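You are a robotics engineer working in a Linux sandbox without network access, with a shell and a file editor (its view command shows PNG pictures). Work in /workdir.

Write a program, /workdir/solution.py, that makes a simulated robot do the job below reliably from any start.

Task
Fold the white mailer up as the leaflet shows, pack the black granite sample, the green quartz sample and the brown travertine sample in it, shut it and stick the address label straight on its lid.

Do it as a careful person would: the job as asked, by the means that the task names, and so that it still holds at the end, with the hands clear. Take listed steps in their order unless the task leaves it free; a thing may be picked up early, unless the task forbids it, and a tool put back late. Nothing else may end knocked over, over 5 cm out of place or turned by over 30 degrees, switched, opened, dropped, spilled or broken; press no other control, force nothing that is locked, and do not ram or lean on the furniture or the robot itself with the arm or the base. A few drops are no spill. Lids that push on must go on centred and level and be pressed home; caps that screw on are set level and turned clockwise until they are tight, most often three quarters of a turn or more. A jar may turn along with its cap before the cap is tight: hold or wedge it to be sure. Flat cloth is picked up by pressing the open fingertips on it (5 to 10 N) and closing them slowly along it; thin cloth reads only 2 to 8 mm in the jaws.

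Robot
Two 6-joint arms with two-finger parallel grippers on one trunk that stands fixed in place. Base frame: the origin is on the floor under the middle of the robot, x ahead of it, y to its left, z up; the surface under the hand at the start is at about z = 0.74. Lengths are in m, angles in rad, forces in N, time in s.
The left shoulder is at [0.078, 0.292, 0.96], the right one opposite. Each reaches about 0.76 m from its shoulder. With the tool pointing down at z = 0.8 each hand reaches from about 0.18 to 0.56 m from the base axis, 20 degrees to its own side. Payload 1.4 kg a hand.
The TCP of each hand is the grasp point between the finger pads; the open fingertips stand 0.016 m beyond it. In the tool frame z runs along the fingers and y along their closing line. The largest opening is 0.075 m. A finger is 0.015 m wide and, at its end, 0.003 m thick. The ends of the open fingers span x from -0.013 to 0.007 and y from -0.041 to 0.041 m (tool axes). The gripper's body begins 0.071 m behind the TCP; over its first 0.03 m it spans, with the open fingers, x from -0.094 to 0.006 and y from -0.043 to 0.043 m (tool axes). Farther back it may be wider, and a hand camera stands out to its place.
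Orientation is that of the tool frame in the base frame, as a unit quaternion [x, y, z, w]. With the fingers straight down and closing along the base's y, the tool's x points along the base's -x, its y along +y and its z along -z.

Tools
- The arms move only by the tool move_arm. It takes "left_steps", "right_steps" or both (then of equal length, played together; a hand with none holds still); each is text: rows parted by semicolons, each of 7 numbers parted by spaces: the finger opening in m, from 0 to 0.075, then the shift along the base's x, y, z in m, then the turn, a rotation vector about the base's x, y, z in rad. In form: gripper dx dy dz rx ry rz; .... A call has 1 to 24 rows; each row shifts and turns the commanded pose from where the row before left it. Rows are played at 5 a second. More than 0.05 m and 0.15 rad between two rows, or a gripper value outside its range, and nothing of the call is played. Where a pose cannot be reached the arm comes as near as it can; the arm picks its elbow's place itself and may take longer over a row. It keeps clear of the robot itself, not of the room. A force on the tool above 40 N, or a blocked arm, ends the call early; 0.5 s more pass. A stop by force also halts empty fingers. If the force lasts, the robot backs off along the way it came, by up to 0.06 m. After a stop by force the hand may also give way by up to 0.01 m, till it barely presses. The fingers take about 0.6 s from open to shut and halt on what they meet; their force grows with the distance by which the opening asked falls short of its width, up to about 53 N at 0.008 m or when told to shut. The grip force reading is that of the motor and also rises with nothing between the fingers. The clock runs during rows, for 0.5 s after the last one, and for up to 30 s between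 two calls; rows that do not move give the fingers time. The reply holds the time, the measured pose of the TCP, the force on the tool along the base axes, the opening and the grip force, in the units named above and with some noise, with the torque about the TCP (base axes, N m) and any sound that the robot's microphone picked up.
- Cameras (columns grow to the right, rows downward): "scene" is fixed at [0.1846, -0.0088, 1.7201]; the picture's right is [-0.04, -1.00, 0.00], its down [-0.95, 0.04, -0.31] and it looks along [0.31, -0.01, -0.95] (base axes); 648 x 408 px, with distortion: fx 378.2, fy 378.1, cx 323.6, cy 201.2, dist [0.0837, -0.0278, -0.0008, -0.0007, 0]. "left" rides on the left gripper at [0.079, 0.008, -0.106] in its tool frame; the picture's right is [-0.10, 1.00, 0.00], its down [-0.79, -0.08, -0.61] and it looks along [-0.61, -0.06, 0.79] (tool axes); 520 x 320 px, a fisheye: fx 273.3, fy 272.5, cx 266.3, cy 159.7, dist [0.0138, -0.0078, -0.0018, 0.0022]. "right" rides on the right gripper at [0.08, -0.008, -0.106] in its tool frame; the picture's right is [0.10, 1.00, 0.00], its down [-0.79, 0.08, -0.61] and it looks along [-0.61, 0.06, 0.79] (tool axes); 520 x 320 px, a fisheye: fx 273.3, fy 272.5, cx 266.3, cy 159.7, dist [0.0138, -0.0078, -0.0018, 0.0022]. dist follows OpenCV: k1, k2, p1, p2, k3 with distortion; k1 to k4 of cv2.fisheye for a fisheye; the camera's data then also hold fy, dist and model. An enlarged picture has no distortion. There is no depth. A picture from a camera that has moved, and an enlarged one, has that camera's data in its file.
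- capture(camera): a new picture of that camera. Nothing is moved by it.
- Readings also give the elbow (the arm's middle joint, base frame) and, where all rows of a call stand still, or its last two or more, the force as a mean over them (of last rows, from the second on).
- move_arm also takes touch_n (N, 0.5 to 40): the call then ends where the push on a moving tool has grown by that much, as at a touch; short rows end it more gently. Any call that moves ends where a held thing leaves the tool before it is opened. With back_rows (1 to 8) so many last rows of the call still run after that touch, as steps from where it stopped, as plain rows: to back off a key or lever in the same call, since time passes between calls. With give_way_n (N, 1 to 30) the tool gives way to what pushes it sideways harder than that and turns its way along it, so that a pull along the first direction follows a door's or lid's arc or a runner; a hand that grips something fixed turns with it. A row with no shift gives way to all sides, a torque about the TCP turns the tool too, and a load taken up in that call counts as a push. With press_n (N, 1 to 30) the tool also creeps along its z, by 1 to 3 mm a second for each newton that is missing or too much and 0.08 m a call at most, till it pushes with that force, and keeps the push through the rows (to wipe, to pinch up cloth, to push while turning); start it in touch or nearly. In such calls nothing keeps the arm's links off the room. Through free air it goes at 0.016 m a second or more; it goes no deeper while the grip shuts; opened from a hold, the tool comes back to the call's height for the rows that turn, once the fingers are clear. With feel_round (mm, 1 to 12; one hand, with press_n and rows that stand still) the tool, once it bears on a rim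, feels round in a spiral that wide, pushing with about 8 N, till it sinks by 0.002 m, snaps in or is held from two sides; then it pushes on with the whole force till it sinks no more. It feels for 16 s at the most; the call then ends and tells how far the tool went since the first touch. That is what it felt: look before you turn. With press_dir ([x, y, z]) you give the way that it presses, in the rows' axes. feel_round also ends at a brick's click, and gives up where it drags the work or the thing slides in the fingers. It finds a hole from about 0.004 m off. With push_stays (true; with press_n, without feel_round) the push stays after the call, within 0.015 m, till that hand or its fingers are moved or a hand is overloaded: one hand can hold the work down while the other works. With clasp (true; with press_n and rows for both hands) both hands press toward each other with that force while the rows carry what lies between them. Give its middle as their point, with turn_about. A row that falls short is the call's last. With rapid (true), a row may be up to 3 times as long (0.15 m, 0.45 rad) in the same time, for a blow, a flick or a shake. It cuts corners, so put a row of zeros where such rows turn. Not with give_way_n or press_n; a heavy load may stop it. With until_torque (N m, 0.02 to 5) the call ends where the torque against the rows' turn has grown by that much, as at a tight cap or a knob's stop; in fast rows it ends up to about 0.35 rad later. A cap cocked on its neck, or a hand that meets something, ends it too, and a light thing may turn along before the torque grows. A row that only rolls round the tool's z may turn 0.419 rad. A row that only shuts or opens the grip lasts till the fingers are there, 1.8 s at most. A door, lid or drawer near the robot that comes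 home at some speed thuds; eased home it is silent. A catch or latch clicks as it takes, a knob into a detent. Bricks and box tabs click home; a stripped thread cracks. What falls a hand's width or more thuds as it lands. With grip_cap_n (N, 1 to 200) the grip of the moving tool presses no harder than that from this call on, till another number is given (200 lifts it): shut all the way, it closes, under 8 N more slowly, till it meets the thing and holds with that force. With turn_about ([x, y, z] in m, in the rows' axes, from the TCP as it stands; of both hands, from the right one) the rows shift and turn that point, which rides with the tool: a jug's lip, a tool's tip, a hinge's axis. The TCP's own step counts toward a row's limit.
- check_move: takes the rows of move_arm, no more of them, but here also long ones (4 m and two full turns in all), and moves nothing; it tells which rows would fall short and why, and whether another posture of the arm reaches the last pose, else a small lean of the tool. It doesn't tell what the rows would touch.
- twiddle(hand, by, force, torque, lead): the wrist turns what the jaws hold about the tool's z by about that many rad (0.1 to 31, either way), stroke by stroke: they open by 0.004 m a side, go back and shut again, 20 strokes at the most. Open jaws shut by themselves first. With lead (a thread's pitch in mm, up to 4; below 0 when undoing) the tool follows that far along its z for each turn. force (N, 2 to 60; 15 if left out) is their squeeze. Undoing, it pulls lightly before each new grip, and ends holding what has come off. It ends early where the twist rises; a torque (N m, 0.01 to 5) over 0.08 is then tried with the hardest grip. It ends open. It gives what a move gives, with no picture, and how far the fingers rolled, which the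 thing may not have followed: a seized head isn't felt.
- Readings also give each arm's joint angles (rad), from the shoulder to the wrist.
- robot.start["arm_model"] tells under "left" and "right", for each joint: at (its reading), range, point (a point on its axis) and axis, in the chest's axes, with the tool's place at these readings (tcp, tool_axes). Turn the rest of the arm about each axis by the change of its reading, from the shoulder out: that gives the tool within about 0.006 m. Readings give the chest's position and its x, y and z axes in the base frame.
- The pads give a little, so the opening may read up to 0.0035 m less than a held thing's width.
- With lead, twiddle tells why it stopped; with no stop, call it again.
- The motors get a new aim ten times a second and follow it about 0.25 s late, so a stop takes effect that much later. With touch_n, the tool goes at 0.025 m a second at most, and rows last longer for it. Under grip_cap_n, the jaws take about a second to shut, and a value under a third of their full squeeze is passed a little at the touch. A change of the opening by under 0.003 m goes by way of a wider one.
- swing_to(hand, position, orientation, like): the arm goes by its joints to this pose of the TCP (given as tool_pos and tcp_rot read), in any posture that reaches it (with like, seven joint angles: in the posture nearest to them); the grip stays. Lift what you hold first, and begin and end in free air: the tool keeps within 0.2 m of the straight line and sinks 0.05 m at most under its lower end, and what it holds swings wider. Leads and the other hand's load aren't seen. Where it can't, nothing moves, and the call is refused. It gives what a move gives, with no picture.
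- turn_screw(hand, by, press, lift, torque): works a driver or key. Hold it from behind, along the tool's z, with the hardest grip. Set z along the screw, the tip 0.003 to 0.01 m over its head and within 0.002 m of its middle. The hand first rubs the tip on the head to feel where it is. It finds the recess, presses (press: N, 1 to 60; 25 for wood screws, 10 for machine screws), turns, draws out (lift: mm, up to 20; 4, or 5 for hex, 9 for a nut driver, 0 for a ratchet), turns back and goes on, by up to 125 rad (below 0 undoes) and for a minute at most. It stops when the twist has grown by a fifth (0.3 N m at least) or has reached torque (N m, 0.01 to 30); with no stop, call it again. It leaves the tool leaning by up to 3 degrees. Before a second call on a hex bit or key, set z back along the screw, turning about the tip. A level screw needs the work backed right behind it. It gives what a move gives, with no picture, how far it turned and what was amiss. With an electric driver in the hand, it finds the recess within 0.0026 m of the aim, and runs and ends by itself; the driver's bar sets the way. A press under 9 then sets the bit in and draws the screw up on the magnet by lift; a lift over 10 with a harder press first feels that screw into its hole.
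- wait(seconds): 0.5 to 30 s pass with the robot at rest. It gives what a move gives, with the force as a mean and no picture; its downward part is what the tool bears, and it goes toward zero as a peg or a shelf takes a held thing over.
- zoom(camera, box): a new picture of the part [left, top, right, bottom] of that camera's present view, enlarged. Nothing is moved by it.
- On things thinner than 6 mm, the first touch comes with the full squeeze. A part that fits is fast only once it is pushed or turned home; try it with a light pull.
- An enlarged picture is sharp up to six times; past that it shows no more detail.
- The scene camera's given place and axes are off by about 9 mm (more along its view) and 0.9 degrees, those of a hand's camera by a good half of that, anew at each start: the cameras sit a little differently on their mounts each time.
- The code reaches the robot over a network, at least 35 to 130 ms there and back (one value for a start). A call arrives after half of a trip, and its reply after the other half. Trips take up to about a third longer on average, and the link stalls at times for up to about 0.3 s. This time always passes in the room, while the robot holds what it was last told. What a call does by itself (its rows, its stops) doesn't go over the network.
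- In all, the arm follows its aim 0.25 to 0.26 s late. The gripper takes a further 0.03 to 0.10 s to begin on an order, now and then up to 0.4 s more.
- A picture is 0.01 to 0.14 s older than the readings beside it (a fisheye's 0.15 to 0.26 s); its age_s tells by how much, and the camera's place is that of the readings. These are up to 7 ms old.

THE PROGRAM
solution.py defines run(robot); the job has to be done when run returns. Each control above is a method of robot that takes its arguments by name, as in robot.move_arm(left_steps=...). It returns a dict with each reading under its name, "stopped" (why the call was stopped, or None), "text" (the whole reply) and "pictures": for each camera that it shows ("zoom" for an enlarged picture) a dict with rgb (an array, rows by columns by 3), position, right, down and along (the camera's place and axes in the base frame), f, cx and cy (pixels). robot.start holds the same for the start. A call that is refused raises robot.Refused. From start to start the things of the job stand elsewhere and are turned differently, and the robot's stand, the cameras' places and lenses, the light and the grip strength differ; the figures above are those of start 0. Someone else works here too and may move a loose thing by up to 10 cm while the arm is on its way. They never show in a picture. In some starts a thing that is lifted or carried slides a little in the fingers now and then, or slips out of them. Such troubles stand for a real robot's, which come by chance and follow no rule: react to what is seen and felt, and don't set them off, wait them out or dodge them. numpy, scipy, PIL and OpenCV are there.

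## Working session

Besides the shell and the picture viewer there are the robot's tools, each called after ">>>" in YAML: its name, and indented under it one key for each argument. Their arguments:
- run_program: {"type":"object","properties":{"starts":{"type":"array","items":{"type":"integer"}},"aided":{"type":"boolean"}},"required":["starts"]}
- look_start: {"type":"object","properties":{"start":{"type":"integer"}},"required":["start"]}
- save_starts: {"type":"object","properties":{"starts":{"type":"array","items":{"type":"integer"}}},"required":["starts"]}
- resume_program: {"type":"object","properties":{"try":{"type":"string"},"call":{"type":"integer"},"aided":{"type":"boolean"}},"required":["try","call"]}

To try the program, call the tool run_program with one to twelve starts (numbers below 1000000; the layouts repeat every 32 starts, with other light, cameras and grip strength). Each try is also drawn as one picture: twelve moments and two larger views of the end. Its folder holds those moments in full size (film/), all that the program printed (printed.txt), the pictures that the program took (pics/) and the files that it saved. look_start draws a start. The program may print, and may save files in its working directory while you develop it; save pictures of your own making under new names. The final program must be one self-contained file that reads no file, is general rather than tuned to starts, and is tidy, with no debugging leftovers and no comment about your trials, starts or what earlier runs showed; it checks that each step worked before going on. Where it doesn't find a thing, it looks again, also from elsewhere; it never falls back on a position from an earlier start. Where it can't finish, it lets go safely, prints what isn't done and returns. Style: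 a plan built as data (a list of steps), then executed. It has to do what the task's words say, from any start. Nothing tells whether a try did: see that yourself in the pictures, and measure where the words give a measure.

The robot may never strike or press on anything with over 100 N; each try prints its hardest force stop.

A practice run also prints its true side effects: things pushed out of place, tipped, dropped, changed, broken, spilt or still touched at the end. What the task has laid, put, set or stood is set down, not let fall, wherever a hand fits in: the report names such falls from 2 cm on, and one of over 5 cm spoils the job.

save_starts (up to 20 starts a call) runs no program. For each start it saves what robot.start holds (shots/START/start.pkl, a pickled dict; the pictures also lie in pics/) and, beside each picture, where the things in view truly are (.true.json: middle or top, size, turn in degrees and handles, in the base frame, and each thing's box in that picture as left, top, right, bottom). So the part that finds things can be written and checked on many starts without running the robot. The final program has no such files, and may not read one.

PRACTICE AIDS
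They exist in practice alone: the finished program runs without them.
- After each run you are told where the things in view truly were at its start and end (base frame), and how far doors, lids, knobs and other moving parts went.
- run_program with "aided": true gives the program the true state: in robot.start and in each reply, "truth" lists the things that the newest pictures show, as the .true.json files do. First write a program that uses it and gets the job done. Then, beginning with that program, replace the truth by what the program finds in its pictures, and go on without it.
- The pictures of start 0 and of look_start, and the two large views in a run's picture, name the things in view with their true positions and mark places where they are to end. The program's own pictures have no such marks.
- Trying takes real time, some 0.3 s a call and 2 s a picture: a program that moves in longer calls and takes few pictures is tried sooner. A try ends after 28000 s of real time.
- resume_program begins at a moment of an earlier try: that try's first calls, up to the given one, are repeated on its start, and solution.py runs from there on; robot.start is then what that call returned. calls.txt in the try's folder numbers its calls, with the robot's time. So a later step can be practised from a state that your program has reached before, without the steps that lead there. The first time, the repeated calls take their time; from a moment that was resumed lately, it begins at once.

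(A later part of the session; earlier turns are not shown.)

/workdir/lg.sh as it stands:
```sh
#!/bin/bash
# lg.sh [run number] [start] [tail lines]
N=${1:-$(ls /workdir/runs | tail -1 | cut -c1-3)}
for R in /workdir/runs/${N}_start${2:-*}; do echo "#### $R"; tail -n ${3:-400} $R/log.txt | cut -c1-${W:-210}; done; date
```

>>> run_program:
  starts: [12,14,9,1]
  aided: true

```text
start 12: the program ran to its end; ended at 114 s after 79 calls; force stops 0; side effects: none; picture: runs/087_start12/film.png
truly, at the start (base frame, m): white mailer middle [0.388, -0.075, 0.741], turned -77.0 degrees; black granite sample middle [0.343, 0.238, 0.748], turned 100.0 degrees; white mailer inside top [0.392, -0.074, 0.743], turned -77.0 degrees; green quartz sample middle [0.49, 0.26, 0.748], turned -29.0 degrees; brown travertine sample middle [0.6, 0.201, 0.748], turned 55.0 degrees; address label middle [0.621, -0.328, 0.8], turned -96.0 degrees; white mailer front wall middle [0.299, -0.095, 0.741], turned to -0.0 degrees (shut 90.0, open 0.0); white mailer left inner wall middle [0.342, 0.122, 0.741], turned to 0.0 degrees (shut 90.0, open 0.0); white mailer left wall top middle [0.351, 0.083, 0.741], turned to 0.0 degrees (shut 90.0, open 0.0); white mailer right front ear middle [0.323, -0.197, 0.741], turned to -0.0 degrees (shut 90.0, open 0.0); white mailer left front ear middle [0.277, 0.006, 0.741], turned to -0.0 degrees (shut 90.0, open 0.0); white mailer left outer wall middle [0.361, 0.043, 0.741], turned to -0.0 degrees (shut 90.0, open 0.0); white mailer right outer wall middle [0.415, -0.193, 0.741], turned to -0.0 degrees (shut 90.0, open 0.0); white mailer left back ear middle [0.452, 0.047, 0.741], turned to 0.0 degrees (shut 90.0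, open 0.0); white mailer back wall middle [0.477, -0.054, 0.741], turned to -0.0 degrees (shut 90.0, open 0.0); white mailer right wall top middle [0.424, -0.233, 0.741], turned to 0.0 degrees (shut 90.0, open 0.0)
truly, at the end (base frame, m): white mailer middle [0.388, -0.075, 0.741], turned -77.0 degrees; black granite sample middle [0.343, 0.238, 0.748], turned 100.0 degrees; white mailer inside top [0.392, -0.074, 0.743], turned -77.0 degrees; green quartz sample middle [0.49, 0.26, 0.748], turned -29.0 degrees; brown travertine sample middle [0.6, 0.201, 0.748], turned 55.0 degrees; address label middle [0.621, -0.328, 0.8], turned -96.0 degrees; white mailer right inner wall middle [0.433, -0.272, 0.741], turned to 0.0 degrees (shut 90.0, open 0.0); white mailer right front ear middle [0.323, -0.197, 0.741], turned to -0.0 degrees (shut 90.0, open 0.0); white mailer right wall top middle [0.424, -0.233, 0.741], turned to 0.0 degrees (shut 90.0, open 0.0); white mailer right outer wall middle [0.415, -0.193, 0.741], turned to -0.0 degrees (shut 90.0, open 0.0); white mailer left inner wall middle [0.342, 0.122, 0.741], turned to 0.0 degrees (shut 90.0, open 0.0); white mailer front wall middle [0.299, -0.095, 0.741], turned to -0.0 degrees (shut 90.0, open 0.0); white mailer right back ear middle [0.499, -0.156, 0.741], turned to 0.0 degrees (shut 90.0, open 0.0); white mailer left wall top middle [0.351, 0.083, 0.741], turned to 0.0 degrees (shut 90.0, open 0.0); label feeder middle [0.656, -0.332, 0.77], turned -96.0 degrees; white mailer left outer wall middle [0.361, 0.043, 0.741], turned to -0.0 degrees (shut 90.0, open 0.0)
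truly, parts that move: white mailer front wall turns from 90 (shut) to 0 (open) degrees: -0 at the start, -0 to -0 on the way, -0 at the end; white mailer left inner wall turns from 90 (shut) to 0 (open) degrees: 0 at the start, 0 to 0 on the way, 0 at the end; white mailer left wall top turns from 90 (shut) to 0 (open) degrees: 0 at the start, 0 to 0 on the way, 0 at the end; white mailer right front ear turns from 90 (shut) to 0 (open) degrees: -0 at the start, -0 to -0 on the way, -0 at the end; white mailer left front ear turns from 90 (shut) to 0 (open) degrees: -0 at the start, -0 to -0 on the way, -0 at the end; white mailer left outer wall turns from 90 (shut) to 0 (open) degrees: -0 at the start, -0 to -0 on the way, -0 at the end; white mailer right outer wall turns from 90 (shut) to 0 (open) degrees: -0 at the start, -0 to -0 on the way, -0 at the end; white mailer left back ear turns from 90 (shut) to 0 (open) degrees: 0 at the start, 0 to 0 on the way, 0 at the end

start 14: the program ran to its end; ended at 103 s after 88 calls; force stops 0; side effects: none; picture: runs/087_start14/film.png
truly, at the start (base frame, m): white mailer middle [0.465, -0.046, 0.741], turned -112.0 degrees; black granite sample middle [0.375, 0.166, 0.748], turned 99.0 degrees; white mailer inside top [0.469, -0.047, 0.743], turned -112.0 degrees; green quartz sample middle [0.505, 0.262, 0.748], turned -99.0 degrees; brown travertine sample middle [0.616, 0.197, 0.748], turned -110.0 degrees; address label middle [0.617, -0.303, 0.8], turned -103.0 degrees; white mailer right wall top middle [0.403, -0.196, 0.741], turned to 0.0 degrees (shut 90.0, open 0.0); white mailer right outer wall middle [0.419, -0.158, 0.741], turned to -0.0 degrees (shut 90.0, open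 0.0); white mailer right front ear middle [0.342, -0.108, 0.741], turned to -0.0 degrees (shut 90.0, open 0.0); white mailer right inner wall middle [0.388, -0.233, 0.741], turned to 0.0 degrees (shut 90.0, open 0.0); white mailer right back ear middle [0.509, -0.176, 0.741], turned to 0.0 degrees (shut 90.0, open 0.0); white mailer front wall middle [0.381, -0.011, 0.741], turned to -0.0 degrees (shut 90.0, open 0.0); white mailer back wall middle [0.55, -0.081, 0.741], turned to -0.0 degrees (shut 90.0, open 0.0); white mailer right lid wing middle [0.594, -0.207, 0.741], turned to 0.0 degrees (shut 90.0, open 0.0); white mailer left front ear middle [0.421, 0.085, 0.741], turned to -0.0 degrees (shut 90.0, open 0.0); white mailer lid middle [0.633, -0.115, 0.741], turned to -0.0 degrees (shut 90.0, open 0.0)
truly, at the end (base frame, m): white mailer middle [0.465, -0.046, 0.741], turned -112.0 degrees; black granite sample middle [0.375, 0.166, 0.748], turned 99.0 degrees; white mailer inside top [0.469, -0.047, 0.743], turned -112.0 degrees; green quartz sample middle [0.505, 0.262, 0.748], turned -99.0 degrees; brown travertine sample middle [0.616, 0.197, 0.748], turned -110.0 degrees; address label middle [0.617, -0.303, 0.8], turned -103.0 degrees; white mailer right inner wall middle [0.388, -0.233, 0.741], turned to 0.0 degrees (shut 90.0, open 0.0); white mailer right wall top middle [0.403, -0.196, 0.741], turned to 0.0 degrees (shut 90.0, open 0.0); white mailer right outer wall middle [0.419, -0.158, 0.741], turned to -0.0 degrees (shut 90.0, open 0.0); white mailer right front ear middle [0.342, -0.108, 0.741], turned to -0.0 degrees (shut 90.0, open 0.0); white mailer right back ear middle [0.509, -0.176, 0.741], turned to 0.0 degrees (shut 90.0, open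 0.0); white mailer left front ear middle [0.421, 0.085, 0.741], turned to -0.0 degrees (shut 90.0, open 0.0); label feeder middle [0.651, -0.311, 0.77], turned -103.0 degrees; white mailer right lid wing middle [0.594, -0.207, 0.741], turned to 0.0 degrees (shut 90.0, open 0.0); white mailer left inner wall middle [0.542, 0.141, 0.741], turned to 0.0 degrees (shut 90.0, open 0.0); white mailer left wall top middle [0.526, 0.104, 0.741], turned to 0.0 degrees (shut 90.0, open 0.0)
truly, parts that move: white mailer right wall top turns from 90 (shut) to 0 (open) degrees: 0 at the start, 0 to 0 on the way, 0 at the end; white mailer right outer wall turns from 90 (shut) to 0 (open) degrees: -0 at the start, -0 to -0 on the way, -0 at the end; white mailer right front ear turns from 90 (shut) to 0 (open) degrees: -0 at the start, -0 to -0 on the way, -0 at the end; white mailer right inner wall turns from 90 (shut) to 0 (open) degrees: 0 at the start, 0 to 0 on the way, 0 at the end; white mailer right back ear turns from 90 (shut) to 0 (open) degrees: 0 at the start, 0 to 0 on the way, 0 at the end; white mailer front wall turns from 90 (shut) to 0 (open) degrees: -0 at the start, -0 to -0 on the way, -0 at the end; white mailer back wall turns from 90 (shut) to 0 (open) degrees: -0 at the start, -0 to -0 on the way, -0 at the end; white mailer right lid wing turns from 90 (shut) to 0 (open) degrees: 0 at the start, 0 to 0 on the way, 0 at the end

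start 9: the program ran to its end; ended at 4 s after 7 calls; force stops 0; side effects: none; picture: runs/087_start9/film.png
truly, at the start (base frame, m): white mailer middle [0.41, 0.033, 0.741], turned -120.0 degrees; black granite sample middle [0.316, 0.275, 0.748], turned 27.0 degrees; white mailer inside top [0.414, 0.031, 0.743], turned -120.0 degrees; green quartz sample middle [0.37, 0.367, 0.748], turned 173.0 degrees; brown travertine sample middle [0.517, 0.366, 0.748], turned 66.0 degrees; address label middle [0.597, -0.224, 0.8], turned -107.0 degrees; white mailer left front ear middle [0.383, 0.168, 0.741], turned to -0.0 degrees (shut 90.0, open 0.0); white mailer front wall middle [0.331, 0.078, 0.741], turned to -0.0 degrees (shut 90.0, open 0.0); white mailer left wall top middle [0.49, 0.173, 0.741], turned to 0.0 degrees (shut 90.0, open 0.0); white mailer left outer wall middle [0.47, 0.138, 0.741], turned to -0.0 degrees (shut 90.0, open 0.0); white mailer right inner wall middle [0.31, -0.143, 0.741], turned to 0.0 degrees (shut 90.0, open 0.0); white mailer left inner wall middle [0.51, 0.208, 0.741], turned to 0.0 degrees (shut 90.0, open 0.0); white mailer right wall top middle [0.33, -0.108, 0.741], turned to 0.0 degrees (shut 90.0, open 0.0); white mailer right front ear middle [0.28, -0.013, 0.741], turned to -0.0 degrees (shut 90.0, open 0.0); white mailer right back ear middle [0.437, -0.102, 0.741], turned to 0.0 degrees (shut 90.0, open 0.0); white mailer right outer wall middle [0.35, -0.073, 0.741], turned to -0.0 degrees (shut 90.0, open 0.0)
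truly, at the end (base frame, m): white mailer middle [0.41, 0.033, 0.741], turned -120.0 degrees; black granite sample middle [0.316, 0.275, 0.748], turned 27.0 degrees; white mailer inside top [0.414, 0.031, 0.743], turned -120.0 degrees; green quartz sample middle [0.37, 0.367, 0.748], turned 173.0 degrees; brown travertine sample middle [0.517, 0.366, 0.748], turned 66.0 degrees; address label middle [0.597, -0.224, 0.8], turned -107.0 degrees; white mailer left front ear middle [0.383, 0.168, 0.741], turned to -0.0 degrees (shut 90.0, open 0.0); white mailer right inner wall middle [0.31, -0.143, 0.741], turned to 0.0 degrees (shut 90.0, open 0.0); white mailer left inner wall middle [0.51, 0.208, 0.741], turned to 0.0 degrees (shut 90.0, open 0.0); white mailer right wall top middle [0.33, -0.108, 0.741], turned to 0.0 degrees (shut 90.0, open 0.0); white mailer left wall top middle [0.49, 0.173, 0.741], turned to 0.0 degrees (shut 90.0, open 0.0); white mailer left outer wall middle [0.47, 0.138, 0.741], turned to -0.0 degrees (shut 90.0, open 0.0); white mailer front wall middle [0.331, 0.078, 0.741], turned to -0.0 degrees (shut 90.0, open 0.0); white mailer right back ear middle [0.437, -0.102, 0.741], turned to 0.0 degrees (shut 90.0, open 0.0); white mailer right outer wall middle [0.35, -0.073, 0.741], turned to -0.0 degrees (shut 90.0, open 0.0); white mailer right lid wing middle [0.518, -0.143, 0.741], turned to 0.0 degrees (shut 90.0, open 0.0)
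truly, parts that move: white mailer left front ear turns from 90 (shut) to 0 (open) degrees: -0 at the start, -0 to -0 on the way, -0 at the end; white mailer front wall turns from 90 (shut) to 0 (open) degrees: -0 at the start, -0 to -0 on the way, -0 at the end; white mailer left wall top turns from 90 (shut) to 0 (open) degrees: 0 at the start, 0 to 0 on the way, 0 at the end; white mailer left outer wall turns from 90 (shut) to 0 (open) degrees: -0 at the start, -0 to -0 on the way, -0 at the end; white mailer right inner wall turns from 90 (shut) to 0 (open) degrees: 0 at the start, 0 to 0 on the way, 0 at the end; white mailer left inner wall turns from 90 (shut) to 0 (open) degrees: 0 at the start, 0 to 0 on the way, 0 at the end; white mailer right wall top turns from 90 (shut) to 0 (open) degrees: 0 at the start, 0 to 0 on the way, 0 at the end; white mailer right front ear turns from 90 (shut) to 0 (open) degrees: -0 at the start, -0 to -0 on the way, -0 at the end

start 1: the program ran to its end; ended at 107 s after 79 calls; force stops 0; side effects: none; picture: runs/087_start1/film.png
truly, at the start (base frame, m): white mailer middle [0.44, -0.08, 0.741], turned -91.0 degrees; black granite sample middle [0.38, 0.201, 0.748], turned -114.0 degrees; white mailer inside top [0.444, -0.08, 0.743], turned -91.0 degrees; green quartz sample middle [0.598, 0.092, 0.748], turned 153.0 degrees; brown travertine sample middle [0.731, 0.086, 0.748], turned -79.0 degrees; address label middle [0.581, -0.359, 0.8], turned -109.0 degrees; white mailer right front ear middle [0.348, -0.182, 0.741], turned to -0.0 degrees (shut 90.0, open 0.0); white mailer right outer wall middle [0.438, -0.201, 0.741], turned to -0.0 degrees (shut 90.0, open 0.0); white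 mailer front wall middle [0.349, -0.078, 0.741], turned to -0.0 degrees (shut 90.0, open 0.0); white mailer right wall top middle [0.437, -0.242, 0.741], turned to 0.0 degrees (shut 90.0, open 0.0); white mailer right inner wall middle [0.436, -0.282, 0.741], turned to 0.0 degrees (shut 90.0, open 0.0); white mailer left front ear middle [0.352, 0.026, 0.741], turned to -0.0 degrees (shut 90.0, open 0.0); white mailer left inner wall middle [0.444, 0.122, 0.741], turned to 0.0 degrees (shut 90.0, open 0.0); white mailer right back ear middle [0.528, -0.186, 0.741], turned to 0.0 degrees (shut 90.0, open 0.0); white mailer left wall top middle [0.443, 0.082, 0.741], turned to 0.0 degrees (shut 90.0, open 0.0); white mailer left outer wall middle [0.442, 0.041, 0.741], turned to -0.0 degrees (shut 90.0, open 0.0)
truly, at the end (base frame, m): white mailer middle [0.44, -0.08, 0.741], turned -91.0 degrees; black granite sample middle [0.38, 0.201, 0.748], turned -114.0 degrees; white mailer inside top [0.444, -0.08, 0.743], turned -91.0 degrees; green quartz sample middle [0.598, 0.092, 0.748], turned 153.0 degrees; brown travertine sample middle [0.731, 0.086, 0.748], turned -79.0 degrees; address label middle [0.581, -0.359, 0.8], turned -109.0 degrees; white mailer right inner wall middle [0.436, -0.282, 0.741], turned to 0.0 degrees (shut 90.0, open 0.0); white mailer right wall top middle [0.437, -0.242, 0.741], turned to 0.0 degrees (shut 90.0, open 0.0); white mailer right front ear middle [0.348, -0.182, 0.741], turned to -0.0 degrees (shut 90.0, open 0.0); white mailer right outer wall middle [0.438, -0.201, 0.741], turned to -0.0 degrees (shut 90.0, open 0.0); label feeder middle [0.614, -0.371, 0.77], turned -109.0 degrees; white mailer left inner wall middle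 [0.444, 0.122, 0.741], turned to 0.0 degrees (shut 90.0, open 0.0); white mailer right back ear middle [0.528, -0.186, 0.741], turned to 0.0 degrees (shut 90.0, open 0.0); white mailer front wall middle [0.349, -0.078, 0.741], turned to -0.0 degrees (shut 90.0, open 0.0); white mailer left wall top middle [0.443, 0.082, 0.741], turned to 0.0 degrees (shut 90.0, open 0.0); white mailer left front ear middle [0.352, 0.026, 0.741], turned to -0.0 degrees (shut 90.0, open 0.0)
truly, parts that move: white mailer right front ear turns from 90 (shut) to 0 (open) degrees: -0 at the start, -0 to -0 on the way, -0 at the end; white mailer right outer wall turns from 90 (shut) to 0 (open) degrees: -0 at the start, -0 to -0 on the way, -0 at the end; white mailer front wall turns from 90 (shut) to 0 (open) degrees: -0 at the start, -0 to -0 on the way, -0 at the end; white mailer right wall top turns from 90 (shut) to 0 (open) degrees: 0 at the start, 0 to 0 on the way, 0 at the end; white mailer right inner wall turns from 90 (shut) to 0 (open) degrees: 0 at the start, 0 to 0 on the way, 0 at the end; white mailer left front ear turns from 90 (shut) to 0 (open) degrees: -0 at the start, -0 to -0 on the way, -0 at the end; white mailer left inner wall turns from 90 (shut) to 0 (open) degrees: 0 at the start, 0 to 0 on the way, 0 at the end; white mailer right back ear turns from 90 (shut) to 0 (open) degrees: 0 at the start, 0 to 0 on the way, 0 at the end
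```

```bash
cd /workdir; for s in 12 14 9 1; do ./lg.sh "" $s | awk '/== 3/{p=1} p' | grep -v "   \+[LR] (" | head -70; done
```

```text
[55 77s] == 3 find the things again
[56 77s] look  0.89  (388 -75 -77)  | err (-2 -1 -0)  0.1s
[60 80s] ck 4
[60 80s] == 4 choose where to work
[60 80s] table (232 -402) (976 318) leaflet 756 carrier left stones (2 17 10)
[60 80s]       (410 -90 -78) start(410 -90 -78)9 twist(20 0 0)11 topple(355 30 16)10 sides(390 -60 -90)11
[61 83s] ck 5
[61 83s] == 5 move samples out of the way
[62 83s] stone green scene True (487 255) err(-3 -5 -1)
[64 87s] stone green left False (487 255) err(-3 -5 -1)
[66 91s] stone green scene True (487 255) err(-3 -5 -1)
[68 95s] stone green left False (487 255) err(-3 -5 -1)
[70 99s] stone green scene True (487 255) err(-3 -5 -1)
[72 102s] stone green left False (487 255) err(-3 -5 -1)
[74 106s] stone green scene True (487 255) err(-3 -5 -1)
[76 110s] stone green left False (487 255) err(-3 -5 -1)
[78 114s] stone green scene True (487 255) err(-3 -5 -1)
[78 114s] TROUBLE Trouble('the green quartz sample does not stay in place') ['clear_stones:103', 'park_stone:83', 'pick_stone:56']
[78 114s]   T  (388 -75 742) (-77 0 0) 

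[54 71s] == 3 find the things again
[55 71s] look  0.98  (465 -46 -112)  | err (-9 -0 -1)  0.1s
[59 73s] ck 4
[59 73s] == 4 choose where to work
[59 73s] table (307 -405) (1015 318) leaflet 812 carrier right stones (34 6 -8)
[59 73s]       0 start(456 -46 -113)10 twist(20 40 0)11 topple(355 -45 -20)11 sides(390 -60 -95)10
[60 76s] ck 5
[60 76s] == 5 move samples out of the way
[61 76s] stone black scene False (370 165) err(-5 -1 0)
[62 76s] look  0.98  (465 -46 -112)  | err (-9 -0 -1)  0.1s
[65 80s] stone black left False (370 165) err(-5 -1 0)
[67 83s] stone black scene False (370 165) err(-5 -1 0)
[68 83s] look  0.98  (465 -46 -112)  | err (-9 -0 -1)  0.1s
[71 86s] stone black left False (371 165) err(-4 -1 0)
[73 89s] stone black scene False (371 165) err(-4 -1 0)
[74 89s] look  0.98  (465 -46 -112)  | err (-9 -0 -1)  0.1s
[77 93s] stone black left False (370 165) err(-5 -1 0)
[79 96s] stone black scene False (370 165) err(-5 -1 0)
[80 96s] look  0.98  (465 -46 -112)  | err (-9 -0 -1)  0.1s
[83 99s] stone black left False (370 165) err(-5 -1 0)
[85 102s] stone black scene False (370 165) err(-5 -1 0)
[86 102s] look  0.98  (465 -46 -112)  | err (-9 -0 -1)  0.1s
[87 102s] TROUBLE Trouble('the black granite sample does not stay in place') ['clear_stones:103', 'park_stone:83', 'pick_stone:56']
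[87 102s]   T  (465 -46 742) (-112 0 0) 

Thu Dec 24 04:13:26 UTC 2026
[55 78s] == 3 find the things again
[56 78s] look  0.87  (440 -80 -91)  | err (-3 4 0)  0.1s
[60 80s] ck 4
[60 80s] == 4 choose where to work
[60 80s] table (313 -444) (1021 276) leaflet 798 carrier left stones (9 51 -7)
[60 80s]       0 start(437 -76 -91)10 twist(20 0 0)10 topple(325 -15 4)11 sides(405 60 -85)10
[61 84s] ck 5
[61 84s] == 5 move samples out of the way
[62 84s] stone black scene True (377 201) err(-3 -0 0)
[64 86s] stone black left False (377 201) err(-3 -0 0)
[66 89s] stone black scene True (377 201) err(-3 -0 0)
[68 92s] stone black left False (377 201) err(-3 -0 0)
[70 95s] stone black scene True (377 201) err(-3 -0 0)
[72 98s] stone black left False (377 201) err(-3 -0 0)
[74 101s] stone black scene True (377 201) err(-3 -0 0)
[76 104s] stone black left False (377 201) err(-3 -0 0)
[78 106s] stone black scene True (377 201) err(-3 -0 0)
[78 106s] TROUBLE Trouble('the black granite sample does not stay in place') ['clear_stones:103', 'park_stone:83', 'pick_stone:56']
[78 106s]   T  (440 -80 742) (-91 0 0) 

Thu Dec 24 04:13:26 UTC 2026
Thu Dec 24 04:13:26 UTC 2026
```

```bash
cd /workdir && ls src dev | head -150 && wc -l src/*
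```

```text
dev:
__pycache__
a_old.py
aid.py
b_old.py
cal.py
cal2.py
cal3.py
cal4.py
e1.py
fast.py
fit.py
gather.py
geo.py
h.py
kin.py
lay.py
lays.py
lib0.py
map.py
mon.py
n.py
ov.py
plan.py
s025.py
s027.py
s030.py
s032.py
s034.py
s040.py
s042.py
s044.py
s047.py
s051.py
s055.py
s056.py
s059.py
s064.py
s067.py
s068.py
s071.py
s074.py
s075.py
s076.py
s079.py
s081.py
s083.py
see.py
t1.py
vt.py
xp.py

src:
a_geom.py
b_arms.py
c_eyes.py
d_things.py
e_ways.py
f_job.py
g_places.py
h_stones.py
i_fold.py
j_lid.py
y_plan.py
  214 src/a_geom.py
  284 src/b_arms.py
  382 src/c_eyes.py
  118 src/d_things.py
  179 src/e_ways.py
  113 src/f_job.py
  152 src/g_places.py
  117 src/h_stones.py
  299 src/i_fold.py
  149 src/j_lid.py
   28 src/y_plan.py
 2035 total
```

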